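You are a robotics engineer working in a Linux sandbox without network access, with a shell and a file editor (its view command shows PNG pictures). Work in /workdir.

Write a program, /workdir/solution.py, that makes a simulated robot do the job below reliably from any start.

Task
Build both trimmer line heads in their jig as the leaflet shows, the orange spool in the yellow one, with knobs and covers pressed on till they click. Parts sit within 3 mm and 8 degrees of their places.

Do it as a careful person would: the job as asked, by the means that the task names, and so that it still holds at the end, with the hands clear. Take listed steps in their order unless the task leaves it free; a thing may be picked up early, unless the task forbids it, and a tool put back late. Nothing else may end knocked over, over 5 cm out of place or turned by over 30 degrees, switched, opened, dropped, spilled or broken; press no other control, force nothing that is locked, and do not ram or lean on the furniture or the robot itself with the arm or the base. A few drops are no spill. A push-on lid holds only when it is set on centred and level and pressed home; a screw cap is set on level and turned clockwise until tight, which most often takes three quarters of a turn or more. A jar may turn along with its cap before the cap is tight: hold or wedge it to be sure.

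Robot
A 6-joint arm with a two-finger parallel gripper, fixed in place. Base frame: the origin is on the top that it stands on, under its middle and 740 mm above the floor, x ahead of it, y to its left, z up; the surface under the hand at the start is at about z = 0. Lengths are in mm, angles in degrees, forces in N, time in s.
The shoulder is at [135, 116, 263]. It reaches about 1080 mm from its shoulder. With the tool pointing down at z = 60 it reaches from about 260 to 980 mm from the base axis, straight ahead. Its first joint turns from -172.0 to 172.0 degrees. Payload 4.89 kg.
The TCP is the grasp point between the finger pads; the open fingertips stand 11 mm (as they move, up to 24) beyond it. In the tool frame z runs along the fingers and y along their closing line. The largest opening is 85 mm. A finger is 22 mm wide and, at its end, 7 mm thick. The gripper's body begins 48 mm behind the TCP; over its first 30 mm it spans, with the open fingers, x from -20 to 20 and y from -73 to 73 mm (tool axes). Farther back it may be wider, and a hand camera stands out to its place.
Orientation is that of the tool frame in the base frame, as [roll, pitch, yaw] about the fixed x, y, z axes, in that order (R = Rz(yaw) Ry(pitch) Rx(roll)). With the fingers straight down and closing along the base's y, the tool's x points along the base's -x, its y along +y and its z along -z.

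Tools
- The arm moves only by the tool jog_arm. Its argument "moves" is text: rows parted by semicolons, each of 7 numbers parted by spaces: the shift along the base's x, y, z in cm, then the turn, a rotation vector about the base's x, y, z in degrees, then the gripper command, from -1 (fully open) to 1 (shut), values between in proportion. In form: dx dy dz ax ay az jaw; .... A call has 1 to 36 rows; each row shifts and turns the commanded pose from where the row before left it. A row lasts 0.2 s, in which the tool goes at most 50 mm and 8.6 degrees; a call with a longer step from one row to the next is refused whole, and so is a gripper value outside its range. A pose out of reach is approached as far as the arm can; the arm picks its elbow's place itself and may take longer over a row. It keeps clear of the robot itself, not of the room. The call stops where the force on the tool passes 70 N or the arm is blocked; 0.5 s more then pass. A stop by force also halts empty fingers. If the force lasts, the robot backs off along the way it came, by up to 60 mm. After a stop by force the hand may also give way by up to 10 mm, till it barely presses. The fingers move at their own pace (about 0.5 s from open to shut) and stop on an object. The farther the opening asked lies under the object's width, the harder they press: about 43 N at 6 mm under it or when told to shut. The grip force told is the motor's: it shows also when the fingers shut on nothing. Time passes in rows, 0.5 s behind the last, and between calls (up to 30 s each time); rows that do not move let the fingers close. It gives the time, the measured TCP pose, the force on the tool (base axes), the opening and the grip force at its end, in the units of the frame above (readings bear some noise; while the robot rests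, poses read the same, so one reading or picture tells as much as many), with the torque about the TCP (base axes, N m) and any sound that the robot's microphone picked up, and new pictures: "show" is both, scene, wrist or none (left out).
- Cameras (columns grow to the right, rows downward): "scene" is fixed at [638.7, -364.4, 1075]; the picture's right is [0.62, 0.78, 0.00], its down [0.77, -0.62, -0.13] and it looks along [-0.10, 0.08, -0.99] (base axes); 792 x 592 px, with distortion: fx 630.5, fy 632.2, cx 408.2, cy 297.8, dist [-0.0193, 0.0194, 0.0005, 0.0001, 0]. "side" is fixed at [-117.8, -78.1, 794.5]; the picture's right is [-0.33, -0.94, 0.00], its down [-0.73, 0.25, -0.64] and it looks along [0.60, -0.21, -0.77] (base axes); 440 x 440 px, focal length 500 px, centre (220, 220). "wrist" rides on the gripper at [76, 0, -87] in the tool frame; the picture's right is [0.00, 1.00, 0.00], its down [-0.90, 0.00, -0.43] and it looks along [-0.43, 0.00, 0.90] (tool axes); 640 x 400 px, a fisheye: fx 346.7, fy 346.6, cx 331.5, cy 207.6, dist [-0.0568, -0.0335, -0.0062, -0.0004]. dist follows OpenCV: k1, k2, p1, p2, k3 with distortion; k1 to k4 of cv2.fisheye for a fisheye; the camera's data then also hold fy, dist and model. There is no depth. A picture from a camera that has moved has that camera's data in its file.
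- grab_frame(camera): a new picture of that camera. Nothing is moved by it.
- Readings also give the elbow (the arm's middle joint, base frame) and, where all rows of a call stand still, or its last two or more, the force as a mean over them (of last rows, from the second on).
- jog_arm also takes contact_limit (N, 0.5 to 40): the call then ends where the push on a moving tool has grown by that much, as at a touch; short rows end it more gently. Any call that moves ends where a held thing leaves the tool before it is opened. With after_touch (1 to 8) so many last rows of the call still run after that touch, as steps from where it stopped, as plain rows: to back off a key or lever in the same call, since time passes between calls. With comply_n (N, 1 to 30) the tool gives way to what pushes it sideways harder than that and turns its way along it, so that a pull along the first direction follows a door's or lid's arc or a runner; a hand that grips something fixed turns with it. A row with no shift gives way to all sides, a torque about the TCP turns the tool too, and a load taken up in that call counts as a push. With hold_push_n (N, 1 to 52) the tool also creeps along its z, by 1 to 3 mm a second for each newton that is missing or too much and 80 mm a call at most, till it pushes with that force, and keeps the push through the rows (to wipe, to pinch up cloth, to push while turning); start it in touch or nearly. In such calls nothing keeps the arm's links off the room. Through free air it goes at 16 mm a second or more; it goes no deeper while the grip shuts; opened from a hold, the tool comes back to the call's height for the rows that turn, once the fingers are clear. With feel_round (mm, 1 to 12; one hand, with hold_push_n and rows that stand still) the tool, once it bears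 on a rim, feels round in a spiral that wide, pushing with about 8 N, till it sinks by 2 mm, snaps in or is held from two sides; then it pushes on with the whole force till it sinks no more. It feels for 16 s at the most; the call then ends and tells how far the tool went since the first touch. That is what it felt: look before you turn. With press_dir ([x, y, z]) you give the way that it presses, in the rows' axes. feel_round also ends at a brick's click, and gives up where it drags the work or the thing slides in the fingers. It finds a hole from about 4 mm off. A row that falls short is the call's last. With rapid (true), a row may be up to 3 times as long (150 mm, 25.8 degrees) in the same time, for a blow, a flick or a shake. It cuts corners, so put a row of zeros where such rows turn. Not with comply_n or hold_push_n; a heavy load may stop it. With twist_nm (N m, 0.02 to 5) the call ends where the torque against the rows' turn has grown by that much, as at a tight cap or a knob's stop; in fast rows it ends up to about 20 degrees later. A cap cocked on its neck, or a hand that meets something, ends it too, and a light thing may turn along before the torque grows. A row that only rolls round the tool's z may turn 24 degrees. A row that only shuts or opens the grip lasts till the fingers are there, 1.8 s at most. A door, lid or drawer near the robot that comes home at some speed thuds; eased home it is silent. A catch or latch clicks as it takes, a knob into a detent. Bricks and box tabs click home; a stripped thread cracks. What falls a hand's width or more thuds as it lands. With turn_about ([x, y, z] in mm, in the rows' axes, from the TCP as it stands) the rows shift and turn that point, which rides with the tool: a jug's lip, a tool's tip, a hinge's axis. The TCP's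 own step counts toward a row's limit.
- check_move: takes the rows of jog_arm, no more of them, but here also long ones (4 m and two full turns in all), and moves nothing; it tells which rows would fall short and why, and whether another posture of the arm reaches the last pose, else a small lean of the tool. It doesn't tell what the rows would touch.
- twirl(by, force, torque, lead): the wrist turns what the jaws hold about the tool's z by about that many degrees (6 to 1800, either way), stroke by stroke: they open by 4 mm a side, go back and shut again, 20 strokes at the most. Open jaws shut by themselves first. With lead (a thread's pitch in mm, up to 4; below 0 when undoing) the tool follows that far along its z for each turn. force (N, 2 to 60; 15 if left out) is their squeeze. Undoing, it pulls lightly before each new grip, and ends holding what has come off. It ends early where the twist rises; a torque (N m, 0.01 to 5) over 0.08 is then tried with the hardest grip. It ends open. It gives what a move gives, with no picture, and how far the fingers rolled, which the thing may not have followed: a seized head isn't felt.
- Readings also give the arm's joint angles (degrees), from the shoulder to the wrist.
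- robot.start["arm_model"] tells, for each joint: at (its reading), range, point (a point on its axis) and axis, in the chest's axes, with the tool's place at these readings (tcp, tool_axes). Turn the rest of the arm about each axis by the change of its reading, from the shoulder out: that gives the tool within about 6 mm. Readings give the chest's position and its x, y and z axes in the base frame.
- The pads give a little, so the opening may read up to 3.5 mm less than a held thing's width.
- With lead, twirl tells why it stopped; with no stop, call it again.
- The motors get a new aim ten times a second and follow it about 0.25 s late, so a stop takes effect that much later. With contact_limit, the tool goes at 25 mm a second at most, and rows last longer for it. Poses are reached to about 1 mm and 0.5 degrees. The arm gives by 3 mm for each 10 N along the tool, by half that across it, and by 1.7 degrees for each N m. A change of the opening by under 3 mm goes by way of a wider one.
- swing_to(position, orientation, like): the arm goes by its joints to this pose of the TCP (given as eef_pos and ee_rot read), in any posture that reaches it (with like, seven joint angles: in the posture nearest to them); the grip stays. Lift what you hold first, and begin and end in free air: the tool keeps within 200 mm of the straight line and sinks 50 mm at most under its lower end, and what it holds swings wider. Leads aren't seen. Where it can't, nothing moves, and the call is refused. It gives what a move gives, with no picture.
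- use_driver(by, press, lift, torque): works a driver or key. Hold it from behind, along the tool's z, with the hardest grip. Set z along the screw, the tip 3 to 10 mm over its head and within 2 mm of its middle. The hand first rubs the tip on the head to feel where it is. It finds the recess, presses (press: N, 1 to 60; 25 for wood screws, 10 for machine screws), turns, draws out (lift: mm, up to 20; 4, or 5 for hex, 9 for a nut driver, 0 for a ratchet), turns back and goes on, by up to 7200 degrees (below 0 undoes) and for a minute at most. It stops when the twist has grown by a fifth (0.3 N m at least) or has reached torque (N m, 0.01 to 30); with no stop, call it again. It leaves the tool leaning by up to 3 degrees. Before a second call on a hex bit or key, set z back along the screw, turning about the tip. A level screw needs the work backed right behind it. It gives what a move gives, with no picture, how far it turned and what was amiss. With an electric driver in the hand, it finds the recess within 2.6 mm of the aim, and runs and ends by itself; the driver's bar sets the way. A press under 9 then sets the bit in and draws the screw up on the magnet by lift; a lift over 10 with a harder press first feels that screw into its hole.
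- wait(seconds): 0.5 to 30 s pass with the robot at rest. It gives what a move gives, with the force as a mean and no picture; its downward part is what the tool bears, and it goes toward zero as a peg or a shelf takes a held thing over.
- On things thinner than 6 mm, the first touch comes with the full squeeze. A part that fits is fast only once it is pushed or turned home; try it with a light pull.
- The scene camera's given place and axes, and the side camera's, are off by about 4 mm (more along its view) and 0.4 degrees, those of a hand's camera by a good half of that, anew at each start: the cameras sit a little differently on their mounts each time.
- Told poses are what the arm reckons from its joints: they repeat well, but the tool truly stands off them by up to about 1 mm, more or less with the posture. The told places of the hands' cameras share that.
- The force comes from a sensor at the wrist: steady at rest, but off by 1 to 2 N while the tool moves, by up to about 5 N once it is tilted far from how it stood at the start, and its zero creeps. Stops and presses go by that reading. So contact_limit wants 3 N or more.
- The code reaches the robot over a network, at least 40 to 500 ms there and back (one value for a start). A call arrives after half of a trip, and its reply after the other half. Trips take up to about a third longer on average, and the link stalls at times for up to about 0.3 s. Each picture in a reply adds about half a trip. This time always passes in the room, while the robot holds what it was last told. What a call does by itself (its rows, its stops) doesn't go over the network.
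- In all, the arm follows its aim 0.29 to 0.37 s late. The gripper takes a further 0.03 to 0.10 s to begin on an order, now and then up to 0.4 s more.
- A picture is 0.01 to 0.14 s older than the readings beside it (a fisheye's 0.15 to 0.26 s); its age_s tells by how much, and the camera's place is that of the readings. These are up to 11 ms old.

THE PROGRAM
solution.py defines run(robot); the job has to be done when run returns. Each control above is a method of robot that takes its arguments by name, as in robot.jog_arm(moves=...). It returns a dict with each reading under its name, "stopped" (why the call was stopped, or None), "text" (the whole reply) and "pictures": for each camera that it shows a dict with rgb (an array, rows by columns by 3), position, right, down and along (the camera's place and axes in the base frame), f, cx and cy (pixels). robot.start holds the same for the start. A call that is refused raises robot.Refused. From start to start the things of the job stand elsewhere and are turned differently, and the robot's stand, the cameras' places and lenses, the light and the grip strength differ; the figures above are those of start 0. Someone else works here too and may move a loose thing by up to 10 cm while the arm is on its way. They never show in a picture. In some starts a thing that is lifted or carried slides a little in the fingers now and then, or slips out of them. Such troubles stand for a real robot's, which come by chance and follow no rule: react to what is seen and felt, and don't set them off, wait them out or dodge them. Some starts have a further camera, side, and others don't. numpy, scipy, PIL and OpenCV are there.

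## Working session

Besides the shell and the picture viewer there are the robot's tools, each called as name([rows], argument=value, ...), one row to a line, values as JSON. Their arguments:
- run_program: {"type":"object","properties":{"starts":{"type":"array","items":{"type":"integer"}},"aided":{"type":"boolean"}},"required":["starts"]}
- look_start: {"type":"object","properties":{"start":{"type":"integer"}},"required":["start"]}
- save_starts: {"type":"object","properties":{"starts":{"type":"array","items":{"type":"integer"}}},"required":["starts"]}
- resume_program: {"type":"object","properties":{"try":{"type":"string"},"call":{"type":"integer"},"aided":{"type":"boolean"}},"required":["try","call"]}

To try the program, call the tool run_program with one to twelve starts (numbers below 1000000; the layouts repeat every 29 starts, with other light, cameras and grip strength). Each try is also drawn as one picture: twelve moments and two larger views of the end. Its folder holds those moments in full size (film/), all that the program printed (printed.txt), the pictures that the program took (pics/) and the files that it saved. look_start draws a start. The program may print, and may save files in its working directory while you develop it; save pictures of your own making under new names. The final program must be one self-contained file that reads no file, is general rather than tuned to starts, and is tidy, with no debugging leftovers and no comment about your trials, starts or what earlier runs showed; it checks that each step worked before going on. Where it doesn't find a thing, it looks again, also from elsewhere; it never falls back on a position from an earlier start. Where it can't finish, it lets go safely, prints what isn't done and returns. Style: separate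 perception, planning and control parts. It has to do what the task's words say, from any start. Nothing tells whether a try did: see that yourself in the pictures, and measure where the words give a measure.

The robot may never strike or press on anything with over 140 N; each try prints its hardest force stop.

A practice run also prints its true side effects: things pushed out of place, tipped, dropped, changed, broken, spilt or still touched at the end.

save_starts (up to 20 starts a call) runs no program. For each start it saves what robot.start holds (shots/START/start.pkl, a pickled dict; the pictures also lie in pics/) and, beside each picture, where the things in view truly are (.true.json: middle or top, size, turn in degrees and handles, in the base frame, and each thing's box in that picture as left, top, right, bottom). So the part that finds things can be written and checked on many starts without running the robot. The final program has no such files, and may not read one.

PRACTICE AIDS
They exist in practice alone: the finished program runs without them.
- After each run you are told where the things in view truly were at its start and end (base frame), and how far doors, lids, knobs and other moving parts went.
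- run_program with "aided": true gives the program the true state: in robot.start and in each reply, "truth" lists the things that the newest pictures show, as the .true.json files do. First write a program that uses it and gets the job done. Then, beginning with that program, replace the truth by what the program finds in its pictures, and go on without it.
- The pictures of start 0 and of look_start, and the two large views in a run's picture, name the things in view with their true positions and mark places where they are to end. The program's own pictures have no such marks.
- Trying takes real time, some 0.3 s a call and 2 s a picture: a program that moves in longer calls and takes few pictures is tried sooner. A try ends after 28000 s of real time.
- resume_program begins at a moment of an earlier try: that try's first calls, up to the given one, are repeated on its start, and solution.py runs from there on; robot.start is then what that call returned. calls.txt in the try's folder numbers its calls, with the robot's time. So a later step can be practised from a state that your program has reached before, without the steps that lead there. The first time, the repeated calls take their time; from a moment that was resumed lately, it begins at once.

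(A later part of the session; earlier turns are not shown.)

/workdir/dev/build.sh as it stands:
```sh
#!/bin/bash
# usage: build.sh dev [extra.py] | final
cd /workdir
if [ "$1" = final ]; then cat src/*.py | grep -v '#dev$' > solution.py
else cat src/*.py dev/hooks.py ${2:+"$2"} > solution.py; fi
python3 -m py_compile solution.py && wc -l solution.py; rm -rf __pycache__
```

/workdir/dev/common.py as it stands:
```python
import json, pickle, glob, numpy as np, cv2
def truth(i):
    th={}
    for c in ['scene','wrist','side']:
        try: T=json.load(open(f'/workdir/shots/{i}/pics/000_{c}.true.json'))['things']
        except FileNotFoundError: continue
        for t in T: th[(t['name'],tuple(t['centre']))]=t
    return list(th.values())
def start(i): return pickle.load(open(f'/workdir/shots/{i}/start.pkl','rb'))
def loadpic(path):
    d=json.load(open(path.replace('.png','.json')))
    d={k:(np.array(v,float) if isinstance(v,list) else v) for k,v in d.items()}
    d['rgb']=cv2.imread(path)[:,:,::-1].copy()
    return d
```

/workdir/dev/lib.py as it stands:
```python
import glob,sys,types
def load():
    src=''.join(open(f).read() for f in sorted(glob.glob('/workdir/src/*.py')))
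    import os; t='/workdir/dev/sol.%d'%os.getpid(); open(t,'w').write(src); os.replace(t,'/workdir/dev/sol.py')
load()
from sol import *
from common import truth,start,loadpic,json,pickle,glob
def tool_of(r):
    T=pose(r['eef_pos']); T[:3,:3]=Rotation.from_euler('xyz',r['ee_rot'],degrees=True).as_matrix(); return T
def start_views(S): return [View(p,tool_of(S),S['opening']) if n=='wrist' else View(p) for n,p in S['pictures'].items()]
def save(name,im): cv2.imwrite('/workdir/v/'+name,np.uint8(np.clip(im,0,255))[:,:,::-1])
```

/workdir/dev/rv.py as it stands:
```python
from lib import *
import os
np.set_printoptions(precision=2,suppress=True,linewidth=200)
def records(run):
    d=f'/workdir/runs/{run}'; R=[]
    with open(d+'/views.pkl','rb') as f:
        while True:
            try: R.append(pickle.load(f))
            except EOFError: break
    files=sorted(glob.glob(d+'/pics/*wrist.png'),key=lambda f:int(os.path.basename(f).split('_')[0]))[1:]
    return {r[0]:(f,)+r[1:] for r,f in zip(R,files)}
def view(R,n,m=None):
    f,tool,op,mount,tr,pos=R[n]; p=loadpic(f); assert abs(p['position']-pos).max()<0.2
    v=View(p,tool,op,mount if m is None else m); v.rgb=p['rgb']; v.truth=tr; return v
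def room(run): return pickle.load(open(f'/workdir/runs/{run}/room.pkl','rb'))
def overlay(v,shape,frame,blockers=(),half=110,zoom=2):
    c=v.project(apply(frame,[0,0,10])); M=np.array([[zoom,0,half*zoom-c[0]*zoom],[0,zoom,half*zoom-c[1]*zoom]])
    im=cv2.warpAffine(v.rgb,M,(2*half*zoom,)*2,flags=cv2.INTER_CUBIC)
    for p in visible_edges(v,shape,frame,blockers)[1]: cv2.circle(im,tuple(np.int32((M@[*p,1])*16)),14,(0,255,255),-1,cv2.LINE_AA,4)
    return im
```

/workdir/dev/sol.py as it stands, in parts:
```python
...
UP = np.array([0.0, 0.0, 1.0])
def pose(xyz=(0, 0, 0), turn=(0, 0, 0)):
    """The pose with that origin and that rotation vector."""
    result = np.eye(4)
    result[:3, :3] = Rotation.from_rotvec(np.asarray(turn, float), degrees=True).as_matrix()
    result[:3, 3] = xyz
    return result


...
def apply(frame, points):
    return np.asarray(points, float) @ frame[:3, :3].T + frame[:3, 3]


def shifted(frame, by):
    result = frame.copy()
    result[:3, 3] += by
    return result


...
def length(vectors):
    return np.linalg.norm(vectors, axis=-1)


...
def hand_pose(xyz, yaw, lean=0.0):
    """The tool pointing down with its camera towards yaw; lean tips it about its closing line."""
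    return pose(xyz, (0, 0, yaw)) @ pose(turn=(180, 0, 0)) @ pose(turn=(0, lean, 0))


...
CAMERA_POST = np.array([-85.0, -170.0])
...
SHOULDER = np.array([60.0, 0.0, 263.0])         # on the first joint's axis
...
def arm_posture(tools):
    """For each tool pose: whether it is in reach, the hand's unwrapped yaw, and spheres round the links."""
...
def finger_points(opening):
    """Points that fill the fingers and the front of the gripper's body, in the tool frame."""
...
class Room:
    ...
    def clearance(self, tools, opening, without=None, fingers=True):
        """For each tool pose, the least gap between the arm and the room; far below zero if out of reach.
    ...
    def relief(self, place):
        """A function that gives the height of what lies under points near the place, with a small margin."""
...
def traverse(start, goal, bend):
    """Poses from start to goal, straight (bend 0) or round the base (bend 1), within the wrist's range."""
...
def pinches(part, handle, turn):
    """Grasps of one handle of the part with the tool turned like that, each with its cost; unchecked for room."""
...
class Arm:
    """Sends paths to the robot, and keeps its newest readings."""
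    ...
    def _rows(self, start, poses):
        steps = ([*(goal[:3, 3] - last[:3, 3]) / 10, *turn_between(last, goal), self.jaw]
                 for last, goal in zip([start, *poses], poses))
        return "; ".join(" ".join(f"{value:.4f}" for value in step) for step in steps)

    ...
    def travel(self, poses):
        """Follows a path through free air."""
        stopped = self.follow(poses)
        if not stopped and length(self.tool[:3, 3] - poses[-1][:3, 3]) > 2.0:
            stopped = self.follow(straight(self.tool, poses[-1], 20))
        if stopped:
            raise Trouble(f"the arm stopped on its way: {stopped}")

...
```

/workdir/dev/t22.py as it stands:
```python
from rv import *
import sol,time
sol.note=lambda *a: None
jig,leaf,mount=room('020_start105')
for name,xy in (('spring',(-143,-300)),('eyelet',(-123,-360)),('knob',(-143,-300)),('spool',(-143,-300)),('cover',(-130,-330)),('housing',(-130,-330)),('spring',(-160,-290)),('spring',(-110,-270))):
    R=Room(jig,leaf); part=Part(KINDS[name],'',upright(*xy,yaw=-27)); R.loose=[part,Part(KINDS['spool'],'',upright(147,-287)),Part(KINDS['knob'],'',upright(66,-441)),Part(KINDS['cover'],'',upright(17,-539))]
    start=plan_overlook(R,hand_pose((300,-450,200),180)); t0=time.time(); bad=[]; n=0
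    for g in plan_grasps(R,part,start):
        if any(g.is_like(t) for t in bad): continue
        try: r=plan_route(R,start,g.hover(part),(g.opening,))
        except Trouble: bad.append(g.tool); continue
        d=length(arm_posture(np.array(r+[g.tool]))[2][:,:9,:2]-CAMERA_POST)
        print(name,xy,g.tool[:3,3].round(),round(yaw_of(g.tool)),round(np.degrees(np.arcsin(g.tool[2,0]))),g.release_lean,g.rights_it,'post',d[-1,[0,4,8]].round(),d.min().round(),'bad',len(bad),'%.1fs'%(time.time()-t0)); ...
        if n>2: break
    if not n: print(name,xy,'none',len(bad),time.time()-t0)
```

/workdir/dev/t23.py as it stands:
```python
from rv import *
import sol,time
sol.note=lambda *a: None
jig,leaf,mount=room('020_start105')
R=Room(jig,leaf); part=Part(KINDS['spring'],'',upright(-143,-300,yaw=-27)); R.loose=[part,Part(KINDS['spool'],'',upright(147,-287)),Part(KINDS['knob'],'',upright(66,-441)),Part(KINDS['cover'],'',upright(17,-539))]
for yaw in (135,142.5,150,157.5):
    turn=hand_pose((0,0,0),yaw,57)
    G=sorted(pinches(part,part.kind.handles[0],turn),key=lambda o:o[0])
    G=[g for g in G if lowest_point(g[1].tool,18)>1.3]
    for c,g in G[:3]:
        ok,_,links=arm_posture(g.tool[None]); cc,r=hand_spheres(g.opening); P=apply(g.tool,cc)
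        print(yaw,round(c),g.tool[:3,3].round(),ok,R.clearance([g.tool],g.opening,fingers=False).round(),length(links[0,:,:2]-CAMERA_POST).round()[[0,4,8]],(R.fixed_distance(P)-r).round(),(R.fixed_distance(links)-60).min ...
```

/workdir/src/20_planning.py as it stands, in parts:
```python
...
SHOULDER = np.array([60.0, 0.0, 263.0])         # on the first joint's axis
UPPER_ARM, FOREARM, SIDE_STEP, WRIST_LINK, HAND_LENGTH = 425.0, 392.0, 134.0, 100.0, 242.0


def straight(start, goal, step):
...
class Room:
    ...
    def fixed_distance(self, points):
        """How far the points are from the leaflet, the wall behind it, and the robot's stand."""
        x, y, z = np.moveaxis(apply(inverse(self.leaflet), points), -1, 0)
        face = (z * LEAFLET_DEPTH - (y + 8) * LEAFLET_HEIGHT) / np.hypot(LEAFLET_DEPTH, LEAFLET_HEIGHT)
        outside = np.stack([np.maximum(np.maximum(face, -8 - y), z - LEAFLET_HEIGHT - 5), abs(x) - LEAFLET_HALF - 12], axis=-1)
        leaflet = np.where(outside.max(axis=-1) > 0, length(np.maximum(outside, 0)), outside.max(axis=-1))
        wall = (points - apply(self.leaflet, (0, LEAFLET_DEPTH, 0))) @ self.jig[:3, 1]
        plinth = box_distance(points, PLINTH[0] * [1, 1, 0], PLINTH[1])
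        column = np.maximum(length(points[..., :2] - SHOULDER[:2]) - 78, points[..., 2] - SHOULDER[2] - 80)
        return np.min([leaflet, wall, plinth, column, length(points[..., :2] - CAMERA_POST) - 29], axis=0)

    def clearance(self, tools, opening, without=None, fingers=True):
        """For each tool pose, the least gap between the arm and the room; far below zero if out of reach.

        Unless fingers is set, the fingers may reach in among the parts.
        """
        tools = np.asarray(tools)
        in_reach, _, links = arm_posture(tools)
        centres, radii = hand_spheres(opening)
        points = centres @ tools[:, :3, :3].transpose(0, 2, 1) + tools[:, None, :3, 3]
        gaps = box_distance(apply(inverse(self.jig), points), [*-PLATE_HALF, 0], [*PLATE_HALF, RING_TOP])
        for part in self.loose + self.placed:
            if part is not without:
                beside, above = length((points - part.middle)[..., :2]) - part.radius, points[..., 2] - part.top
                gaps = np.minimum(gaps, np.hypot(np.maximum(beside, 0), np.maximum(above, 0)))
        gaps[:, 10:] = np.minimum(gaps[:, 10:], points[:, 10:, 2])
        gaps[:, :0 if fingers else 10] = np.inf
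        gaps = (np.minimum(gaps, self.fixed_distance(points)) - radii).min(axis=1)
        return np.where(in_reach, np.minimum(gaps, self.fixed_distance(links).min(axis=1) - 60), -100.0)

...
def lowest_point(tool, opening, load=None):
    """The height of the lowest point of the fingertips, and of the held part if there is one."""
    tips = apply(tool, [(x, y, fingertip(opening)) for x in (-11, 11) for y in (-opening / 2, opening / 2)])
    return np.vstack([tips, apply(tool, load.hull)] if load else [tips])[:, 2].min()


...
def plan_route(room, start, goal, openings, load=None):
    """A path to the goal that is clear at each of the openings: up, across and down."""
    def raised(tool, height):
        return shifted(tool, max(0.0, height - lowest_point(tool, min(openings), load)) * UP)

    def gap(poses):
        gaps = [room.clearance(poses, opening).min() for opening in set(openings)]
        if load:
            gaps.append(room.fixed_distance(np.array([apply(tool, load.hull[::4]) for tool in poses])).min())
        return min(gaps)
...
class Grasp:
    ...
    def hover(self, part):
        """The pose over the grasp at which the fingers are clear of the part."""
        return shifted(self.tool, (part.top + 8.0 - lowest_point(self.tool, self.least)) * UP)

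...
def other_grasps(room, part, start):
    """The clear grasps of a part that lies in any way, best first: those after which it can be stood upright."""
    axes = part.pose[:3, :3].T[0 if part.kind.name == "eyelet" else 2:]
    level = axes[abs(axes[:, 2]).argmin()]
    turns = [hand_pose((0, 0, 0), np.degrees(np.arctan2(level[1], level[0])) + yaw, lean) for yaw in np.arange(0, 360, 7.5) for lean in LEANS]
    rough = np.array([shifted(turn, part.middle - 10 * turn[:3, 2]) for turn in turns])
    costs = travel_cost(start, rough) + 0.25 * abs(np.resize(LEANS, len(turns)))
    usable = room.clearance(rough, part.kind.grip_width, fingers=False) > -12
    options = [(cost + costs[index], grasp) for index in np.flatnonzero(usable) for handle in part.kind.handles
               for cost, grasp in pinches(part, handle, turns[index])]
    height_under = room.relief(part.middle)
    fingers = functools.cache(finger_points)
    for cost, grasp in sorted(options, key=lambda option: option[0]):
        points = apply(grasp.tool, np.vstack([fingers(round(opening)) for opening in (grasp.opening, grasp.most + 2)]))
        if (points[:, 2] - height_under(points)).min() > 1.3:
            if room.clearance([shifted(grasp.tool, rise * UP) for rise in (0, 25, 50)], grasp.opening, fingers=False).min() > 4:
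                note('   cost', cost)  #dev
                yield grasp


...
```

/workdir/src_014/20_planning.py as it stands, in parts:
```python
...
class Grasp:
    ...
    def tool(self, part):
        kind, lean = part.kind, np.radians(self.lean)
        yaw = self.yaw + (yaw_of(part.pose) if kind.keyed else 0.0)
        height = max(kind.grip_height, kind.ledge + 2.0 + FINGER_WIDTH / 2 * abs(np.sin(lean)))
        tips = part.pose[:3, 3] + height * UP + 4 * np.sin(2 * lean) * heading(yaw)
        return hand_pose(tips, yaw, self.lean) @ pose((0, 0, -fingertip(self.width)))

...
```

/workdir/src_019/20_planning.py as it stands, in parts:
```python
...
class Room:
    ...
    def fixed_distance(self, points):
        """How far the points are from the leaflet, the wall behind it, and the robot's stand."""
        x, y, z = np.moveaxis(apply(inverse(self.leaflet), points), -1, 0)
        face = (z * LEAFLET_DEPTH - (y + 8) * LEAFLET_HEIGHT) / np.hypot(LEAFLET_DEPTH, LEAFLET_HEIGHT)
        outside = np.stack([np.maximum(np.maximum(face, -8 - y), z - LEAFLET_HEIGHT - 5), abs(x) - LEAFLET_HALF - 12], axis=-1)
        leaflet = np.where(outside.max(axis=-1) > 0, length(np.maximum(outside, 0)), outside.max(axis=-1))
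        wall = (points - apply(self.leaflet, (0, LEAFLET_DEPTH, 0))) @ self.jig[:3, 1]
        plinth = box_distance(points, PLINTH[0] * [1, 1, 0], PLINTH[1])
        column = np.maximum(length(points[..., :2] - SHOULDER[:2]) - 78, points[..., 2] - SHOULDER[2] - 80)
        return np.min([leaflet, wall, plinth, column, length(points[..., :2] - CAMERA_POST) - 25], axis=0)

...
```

```bash
cd /workdir/dev && cat >> t23.py <<'EOF'
h=R.relief(part.middle)
for yaw in (142.5,150):
    turn=hand_pose((0,0,0),yaw,57)
    print('rough',R.clearance([shifted(turn, part.middle - 10 * turn[:3, 2])],18,fingers=False))
    for c,g in sorted(pinches(part,part.kind.handles[0],turn),key=lambda o:o[0])[:12]:
        P=apply(g.tool,np.vstack([finger_points(round(o)) for o in (g.opening,g.most+2)]))
        print(yaw,round(c),(P[:,2]-h(P)).min().round(1),R.clearance([shifted(g.tool,r*UP) for r in (0,25,50)],g.opening,fingers=False))
EOF
python3 t23.py | tail -26
```

```text
rough [-2.7]
142.5 25 1.5 [  7.65  -8.05 -17.87]
142.5 27 0.7 [  6.84  -8.13 -18.33]
142.5 27 -0.2 [  5.96  -5.88 -16.07]
142.5 27 2.3 [  7.9   -7.96 -17.4 ]
142.5 28 -1.0 [  5.14  -5.95 -16.5 ]
142.5 30 1.5 [  7.65  -8.05 -17.87]
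142.5 31 -1.8 [  4.32  -6.01 -16.92]
142.5 31 -0.4 [  5.75  -8.2  -18.91]
142.5 31 0.7 [  6.84  -8.13 -18.33]
142.5 32 3.2 [  6.51  -9.43 -18.73]
142.5 32 2.4 [  6.69  -9.52 -19.21]
142.5 32 -0.2 [  5.96  -5.88 -16.07]
rough [-2.7]
150 25 1.5 [  7.66   2.4  -11.82]
150 27 0.7 [  6.84   2.58 -12.06]
150 27 -0.2 [ 5.96  4.5  -9.81]
150 27 2.3 [  8.47   2.24 -11.55]
150 28 -1.0 [  5.14   4.68 -10.03]
150 30 1.5 [  7.66   2.4  -11.82]
150 31 -1.8 [  4.32   4.88 -10.24]
150 31 -0.4 [  5.75   2.86 -12.34]
150 31 0.7 [  6.84   2.58 -12.06]
150 32 3.2 [  9.33   0.89 -12.97]
150 32 2.4 [  8.52   1.06 -13.24]
150 32 -0.2 [ 5.96  4.5  -9.81]
```

```bash
cd /workdir && cat > dev/exp6.py <<'EOF'

def run(robot):
    arm = Arm(robot)
    axis = SHOULDER * [1, 1, 0]
    def spun(t, a): return pose(axis, (0, 0, a)) @ pose(-axis) @ t
    arm.travel(traverse(arm.tool, hand_pose((300, -450, 200), 180), 1))
    out = []
    for lean, zs in ((0, (30, 100, 200, 300)), (55, (25, 75, 150))):
      for z in zs:
        for o in (250, 290, 330, 370, 410, 460, 520, 600, 700, 800):
            # wrist at out o, base turn -90
            t = hand_pose((0, 0, 0), 180, lean)
            w = axis + [134, -o, 0]
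            t = shifted(t, (w + 242 * t[:3, 2]) * [1, 1, 0] + z * UP)
            poses = traverse(arm.tool, spun(t, 15), 1)
            poses = [arm.tool] + poses[::int(np.ceil(len(poses) / 5))][:5] + [spun(t, 15)]
            n = len(poses) - 1
            A = list(np.arange(-4, -34, -1.0))
            text = robot.check_move(moves=arm._rows(poses[0], poses[1:] + [spun(t, a) for a in A]))["text"]
            m = re.search(r'\(row (\d+): (.*?);', text)
            k = int(m.group(1)) - n - 1 if m else None
            print(lean, z, o, None if k is None else ('early' if k < 0 else -90 + A[k]), m and m.group(2))
            if k is not None and k > 0: out.append((spun(t, A[k - 1]), spun(t, A[k])))
    _pickle.dump(out, open('limits.pkl', 'wb'))
EOF
dev/build.sh dev dev/exp6.py
```

```text
1902 solution.py
```

run_program(starts=[47], aided=true)

```text
start 47: the program ran to its end; ended at 26 s after 71 calls; force stops 0; side effects: none; picture: runs/023_start47/film.png
truly, at the start (base frame, mm): line eyelet middle [252.0, -876.0, 8.0], turned -157.0 degrees; line eyelet middle [393.0, -688.0, 8.0], turned -153.0 degrees; yellow housing middle [521.0, -557.0, 17.0], turned 102.0 degrees; coil spring middle [280.0, -786.0, 8.0], turned 80.0 degrees; orange line spool middle [333.0, -744.0, 20.0], turned 23.0 degrees; line eyelet middle [-123.0, -360.0, 8.0], turned -27.0 degrees; line eyelet middle [123.0, -401.0, 8.0], turned -82.0 degrees; red housing middle [302.0, -403.0, 17.0], turned -38.0 degrees; coil spring middle [-143.0, -300.0, 8.0], turned 118.0 degrees; green line spool middle [147.0, -287.0, 20.0], turned 34.0 degrees; bump knob middle [369.0, -927.0, 12.0], turned -152.0 degrees; yellow cover middle [133.0, -656.0, 10.0], turned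 90.0 degrees; bump knob middle [66.0, -441.0, 12.0], turned -45.0 degrees; red cover middle [17.0, -539.0, 10.0], turned 165.0 degrees; line head leaflet middle [-52.0, -745.0, 133.0], turned 138.0 degrees
truly, at the end (base frame, mm): line eyelet middle [252.0, -876.0, 8.0], turned -157.0 degrees; line eyelet middle [393.0, -688.0, 8.0], turned -153.0 degrees; yellow housing middle [521.0, -557.0, 17.0], turned 102.0 degrees; coil spring middle [280.0, -786.0, 8.0], turned 80.0 degrees; orange line spool middle [333.0, -744.0, 20.0], turned 23.0 degrees; line eyelet middle [-123.0, -360.0, 8.0], turned -27.0 degrees; line eyelet middle [123.0, -401.0, 8.0], turned -82.0 degrees; red housing middle [302.0, -403.0, 17.0], turned -38.0 degrees; coil spring middle [-143.0, -300.0, 8.0], turned 118.0 degrees; green line spool middle [147.0, -287.0, 20.0], turned 34.0 degrees; bump knob middle [369.0, -927.0, 12.0], turned -152.0 degrees; yellow cover middle [133.0, -656.0, 10.0], turned 90.0 degrees; bump knob middle [66.0, -441.0, 12.0], turned -45.0 degrees; red cover middle [17.0, -539.0, 10.0], turned 165.0 degrees
t's body
0 100 460 -111.0 the arm would meet the robot's body
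0 100 520 -109.0 the arm would meet the robot's body
0 100 600 -113.0 the arm would meet the robot's body
0 100 700 -118.0 the arm would meet the robot's body
0 100 800 None None
0 200 250 -116.0 the arm would meet the robot's body
0 200 290 -110.0 the arm would meet the robot's body
0 200 330 -107.0 the arm would meet the robot's body
0 200 370 -107.0 the arm would meet the robot's body
0 200 410 -111.0 the arm would meet the robot's body
0 200 460 -115.0 the arm would meet the robot's body
0 200 520 -114.0 the arm would meet the robot's body
0 200 600 -110.0 the arm would meet the robot's body
0 200 700 -114.0 the arm would meet the robot's body
0 200 800 None None
0 300 250 -116.0 the arm would meet the robot's body
0 300 290 -110.0 the arm would meet the robot's body
0 300 330 -108.0 the arm would meet the robot's body
0 300 370 -107.0 the arm would meet the robot's body
0 300 410 -110.0 the arm would meet the robot's body
0 300 460 -115.0 the arm would meet the robot's body
0 300 520 -115.0 the arm would meet the robot's body
0 300 600 -109.0 the arm would meet the robot's body
0 300 700 -112.0 the arm would meet the robot's body
0 300 800 -122.0 the arm would meet the robot's body
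55 25 250 early the arm would meet the robot's body
55 25 290 early the arm would meet the robot's body
55 25 330 early the arm would meet the robot's body
55 25 370 -114.0 the arm would meet the robot's body
55 25 410 None None
55 25 460 None None
55 25 520 None None
55 25 600 None None
55 25 700 None None
55 25 800 None None
55 75 250 early the arm would meet the robot's body
55 75 290 early the arm would meet the robot's body
55 75 330 -108.0 the arm would meet the robot's body
55 75 370 -112.0 the arm would meet the robot's body
55 75 410 -114.0 the arm would meet the robot's body
55 75 460 -117.0 the arm would meet the robot's body
55 75 520 -119.0 the arm would meet the robot's body
55 75 600 None None
55 75 700 None None
55 75 800 None None
55 150 250 -103.0 the arm would meet the robot's body
55 150 290 -108.0 the arm would meet the robot's body
55 150 330 -107.0 the arm would meet the robot's body
55 150 370 -110.0 the arm would meet the robot's body
55 150 410 -110.0 the arm would meet the robot's body
55 150 460 -109.0 the arm would meet the robot's body
55 150 520 -112.0 the arm would meet the robot's body
55 150 600 -115.0 the arm would meet the robot's body
55 150 700 None None
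55 150 800 None None
```

```bash
cd /workdir/dev && cut -c1-60 ../runs/023_start47/printed.txt | paste - - | column -t -s$'\t' | head -40; cat > t24.py <<'EOF'
from lib import *
np.set_printoptions(precision=0,suppress=True,linewidth=200)
L=pickle.load(open('../runs/023_start47/limits.pkl','rb'))
for a,b in L:
    l=(arm_posture(a[None])[2][0]+arm_posture(b[None])[2][0])/2
    print(length(l[:,:2]-CAMERA_POST),'z',l[[0,8],2],'out',length(l[[0,8],:2]-SHOULDER[:2]))
EOF
python3 t24.py
```

```text
[ 92.  93.  94.  96.  97. 100. 102. 104. 107. 158. 225.] z [272. 662.] out [190. 147.]
[ 94.  92.  91.  91.  91.  93.  95.  98. 102. 160. 226.] z [272. 657.] out [230. 158.]
[101.  94.  88.  84.  81.  80.  81.  84.  88. 159. 223.] z [272. 652.] out [270. 172.]
[132. 121. 110. 101.  93.  88.  84.  84.  86. 182. 241.] z [272. 644.] out [310. 188.]
[171. 155. 139. 124. 110.  98.  88.  82.  80. 211. 262.] z [272. 633.] out [360. 208.]
[219. 197. 175. 154. 134. 115.  97.  82.  72. 248. 290.] z [272. 617.] out [420. 235.]
[288. 260. 232. 205. 177. 150. 124.  99.  77. 308. 340.] z [272. 590.] out [500. 271.]
[120. 130. 144. 159. 177. 196. 215. 236. 256. 184. 249.] z [342. 686.] out [150.  37.]
[ 82.  90. 103. 119. 137. 156. 176. 197. 218. 148. 215.] z [342. 688.] out [190.   6.]
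[ 98.  94.  96. 104. 115. 130. 148. 166. 186. 164. 230.] z [342. 686.] out [230.  42.]
[108.  96.  88.  88.  93. 105. 120. 138. 158. 167. 230.] z [342. 682.] out [270.  74.]
[116.  96.  79.  68.  66.  73.  88. 107. 128. 164. 221.] z [342. 675.] out [310. 104.]
[168. 144. 121. 101.  86.  77.  78.  88. 105. 207. 258.] z [342. 665.] out [360. 138.]
[229. 201. 173. 148. 124. 103.  89.  84.  89. 261. 304.] z [342. 649.] out [420. 177.]
[296. 262. 230. 197. 166. 135. 107.  84.  70. 318. 352.] z [342. 623.] out [500. 226.]
[386. 347. 308. 269. 231. 193. 155. 119.  85. 400. 424.] z [342. 577.] out [600. 286.]
[ 88. 122. 160. 200. 240. 281. 322. 364. 405. 141. 203.] z [442. 646.] out [150. 185.]
[ 82.  99. 127. 160. 196. 233. 271. 310. 349. 148. 215.] z [442. 667.] out [190. 131.]
[ 94.  92. 105. 128. 158. 192. 227. 263. 300. 160. 226.] z [442. 680.] out [230.  81.]
[112.  95.  91. 103. 126. 155. 187. 222. 257. 171. 234.] z [442. 686.] out [270.  36.]
[126.  98.  80.  78.  93. 119. 150. 184. 219. 175. 233.] z [442. 688.] out [310.   5.]
[158. 123.  92.  68.  62.  77. 105. 139. 174. 194. 243.] z [442. 685.] out [360.  52.]
[216. 179. 143. 110.  81.  66.  72.  95. 127. 245. 287.] z [442. 675.] out [420. 105.]
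[302. 262. 223. 185. 149. 117.  91.  80.  89. 326. 361.] z [442. 653.] out [500. 169.]
[392. 348. 305. 262. 219. 177. 137. 100.  73. 408. 435.] z [442. 610.] out [600. 246.]
[ 88. 128. 172. 218. 265. 312. 359. 407. 454. 141. 203.] z [542. 617.] out [150. 235.]
[ 82. 104. 139. 179. 223. 267. 313. 359. 405. 148. 215.] z [542. 644.] out [190. 189.]
[ 90.  90. 111. 145. 184. 226. 270. 314. 359. 156. 222.] z [542. 663.] out [230. 143.]
[112.  93.  94. 116. 149. 188. 229. 272. 316. 171. 234.] z [542. 676.] out [270.  98.]
[129.  97.  81.  88. 114. 150. 190. 232. 276. 178. 237.] z [542. 684.] out [310.  55.]
[158. 117.  82.  62.  72. 103. 142. 184. 227. 194. 243.] z [542. 688.] out [360.   4.]
[214. 171. 129.  92.  65.  66.  92. 130. 171. 242. 283.] z [542. 684.] out [420.  55.]
[304. 260. 217. 175. 136. 103.  85.  89. 115. 329. 365.] z [542. 668.] out [500. 129.]
[395. 349. 302. 256. 210. 166. 125.  91.  73. 413. 440.] z [542. 628.] out [600. 218.]
[481. 432. 383. 334. 286. 237. 189. 141.  94. 490. 508.] z [542. 556.] out [700. 308.]
[ 86.  89.  93.  97. 100. 104. 108. 112. 116. 144. 207.] z [164. 554.] out [270. 310.]
[ 90.  91.  92.  93.  94.  95.  96.  97.  99. 156. 222.] z [214. 605.] out [230. 252.]
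[ 93.  92.  91.  89.  88.  87.  85.  84.  83. 151. 215.] z [214. 605.] out [270. 252.]
[116. 111. 105. 100.  95.  90.  86.  82.  78. 164. 221.] z [214. 602.] out [310. 256.]
[153. 142. 131. 121. 110. 100.  91.  81.  73. 187. 236.] z [214. 594.] out [360. 266.]
[207. 190. 173. 157. 140. 124. 108.  93.  79. 231. 270.] z [214. 581.] out [420. 282.]
[115. 118. 121. 125. 129. 133. 137. 141. 146. 178. 243.] z [289. 677.] out [150.  96.]
[ 89.  91.  94.  98. 103. 108. 114. 121. 128. 155. 222.] z [289. 673.] out [190. 112.]
[ 94.  92.  91.  92.  94.  98. 103. 110. 117. 160. 226.] z [289. 668.] out [230. 130.]
[101.  92.  86.  81.  80.  81.  85.  92. 100. 159. 223.] z [289. 661.] out [270. 148.]
[129. 116. 103.  93.  85.  81.  80.  83.  90. 178. 237.] z [289. 654.] out [310. 167.]
[174. 156. 139. 122. 108.  96.  88.  84.  85. 214. 266.] z [289. 643.] out [360. 191.]
[221. 198. 175. 152. 131. 111.  94.  80.  73. 251. 294.] z [289. 626.] out [420. 221.]
[292. 262. 233. 205. 176. 149. 122.  97.  76. 313. 346.] z [289. 599.] out [500. 260.]bash: column: command not found
```

```bash
cd /workdir && python3 - <<'EOF'
def sub(path, old, new):
    s=open(path).read(); assert s.count(old)==1, (path, old, s.count(old)); open(path,'w').write(s.replace(old,new))
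L='src/20_planning.py'
sub(L,'''length(points[..., :2] - CAMERA_POST) - 29]''','''length(points[..., :2] - CAMERA_POST) - 25]''')
sub(L,'''SHOULDER[:2]) - 78,''','''SHOULDER[:2]) - 70,''')
sub(L,'''100.0, 242.0
''','''100.0, 242.0
LINK_RADII = np.array([65, 65, 60, 56, 56, 56, 56, 56, 56, 60, 60])     # from the wrist to the elbow, then across the wrist
''')
sub(L,'''self.fixed_distance(links).min(axis=1) - 60)''','''(self.fixed_distance(links) - LINK_RADII).min(axis=1))''')
sub(L,'''    def raised(tool, height):
        return shifted(tool, max(0.0, height - lowest_point(tool, min(openings), load)) * UP)

    def gap(poses):''','''    def raised(tool, height):
        """The tool lifted straight up or, where the arm has no room for that, drawn back along itself."""
        rise = max(0.0, height - lowest_point(tool, min(openings), load))
        lifted, drawn = (shifted(tool, rise * way / way[2]) for way in (UP, tool[:3, 2]))
        return drawn if gap([lifted]) < 4 < gap([drawn]) else lifted

    def gap(poses):''')
sub(L,'''            if room.clearance([shifted(grasp.tool, rise * UP) for rise in (0, 25, 50)], grasp.opening, fingers=False).min() > 4:''',
'''            if room.clearance([grasp.tool, grasp.hover(part)], grasp.opening, fingers=False).min() > 4:''')
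EOF
cd dev; python3 t22.py
```

```text
spring (-143, -300) [-131. -307.   24.] 150 57 57 True post [106. 108. 110.] 92.0 bad 0 0.6s
eyelet (-123, -360) [-113. -365.   26.] 153 50 50 True post [149. 128. 108.] 86.0 bad 0 0.6s
eyelet (-123, -360) [-111. -364.   24.] 160 57 57 True post [145. 143. 140.] 109.0 bad 1 0.7s
eyelet (-123, -360) [-112. -368.   24.] 146 57 57 True post [191. 153. 120.] 97.0 bad 2 0.7s
knob (-143, -300) [-132. -306.   24.] 150 57 57 True post [106. 108. 110.] 87.0 bad 0 0.4s
spool (-143, -300) [-124. -308.   45.] 158 57 57 True post [ 95. 103. 112.] 92.0 bad 0 0.9s
cover (-130, -330) [-117. -335.   25.] 158 50 50 True post [108. 108. 109.] 91.0 bad 0 0.5s
cover (-130, -330) [-117. -338.   23.] 150 57 57 True post [145. 131. 118.] 92.0 bad 1 0.6s
cover (-130, -330) [-119. -341.   23.] 135 57 57 True post [190. 142. 102.] 89.0 bad 2 0.6s
housing (-130, -330) [-120. -336.   44.] 150 57 57 True post [142. 121. 103.] 89.0 bad 0 1.0s
housing (-130, -330) [-118. -333.   44.] 165 57 57 True post [103. 117. 132.] 103.0 bad 1 1.0s
spring (-160, -290) none 0 0.9288296699523926
spring (-110, -270) [ -99. -278.   24.] 142 57 57 True post [114. 108. 102.] 88.0 bad 0 0.4s
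spring (-110, -270) [ -93. -277.   24.] 158 57 57 True post [ 95. 112. 138.] 95.0 bad 1 0.5s
```

```bash
cd /workdir && dev/build.sh dev
```

```text
1882 solution.py
```

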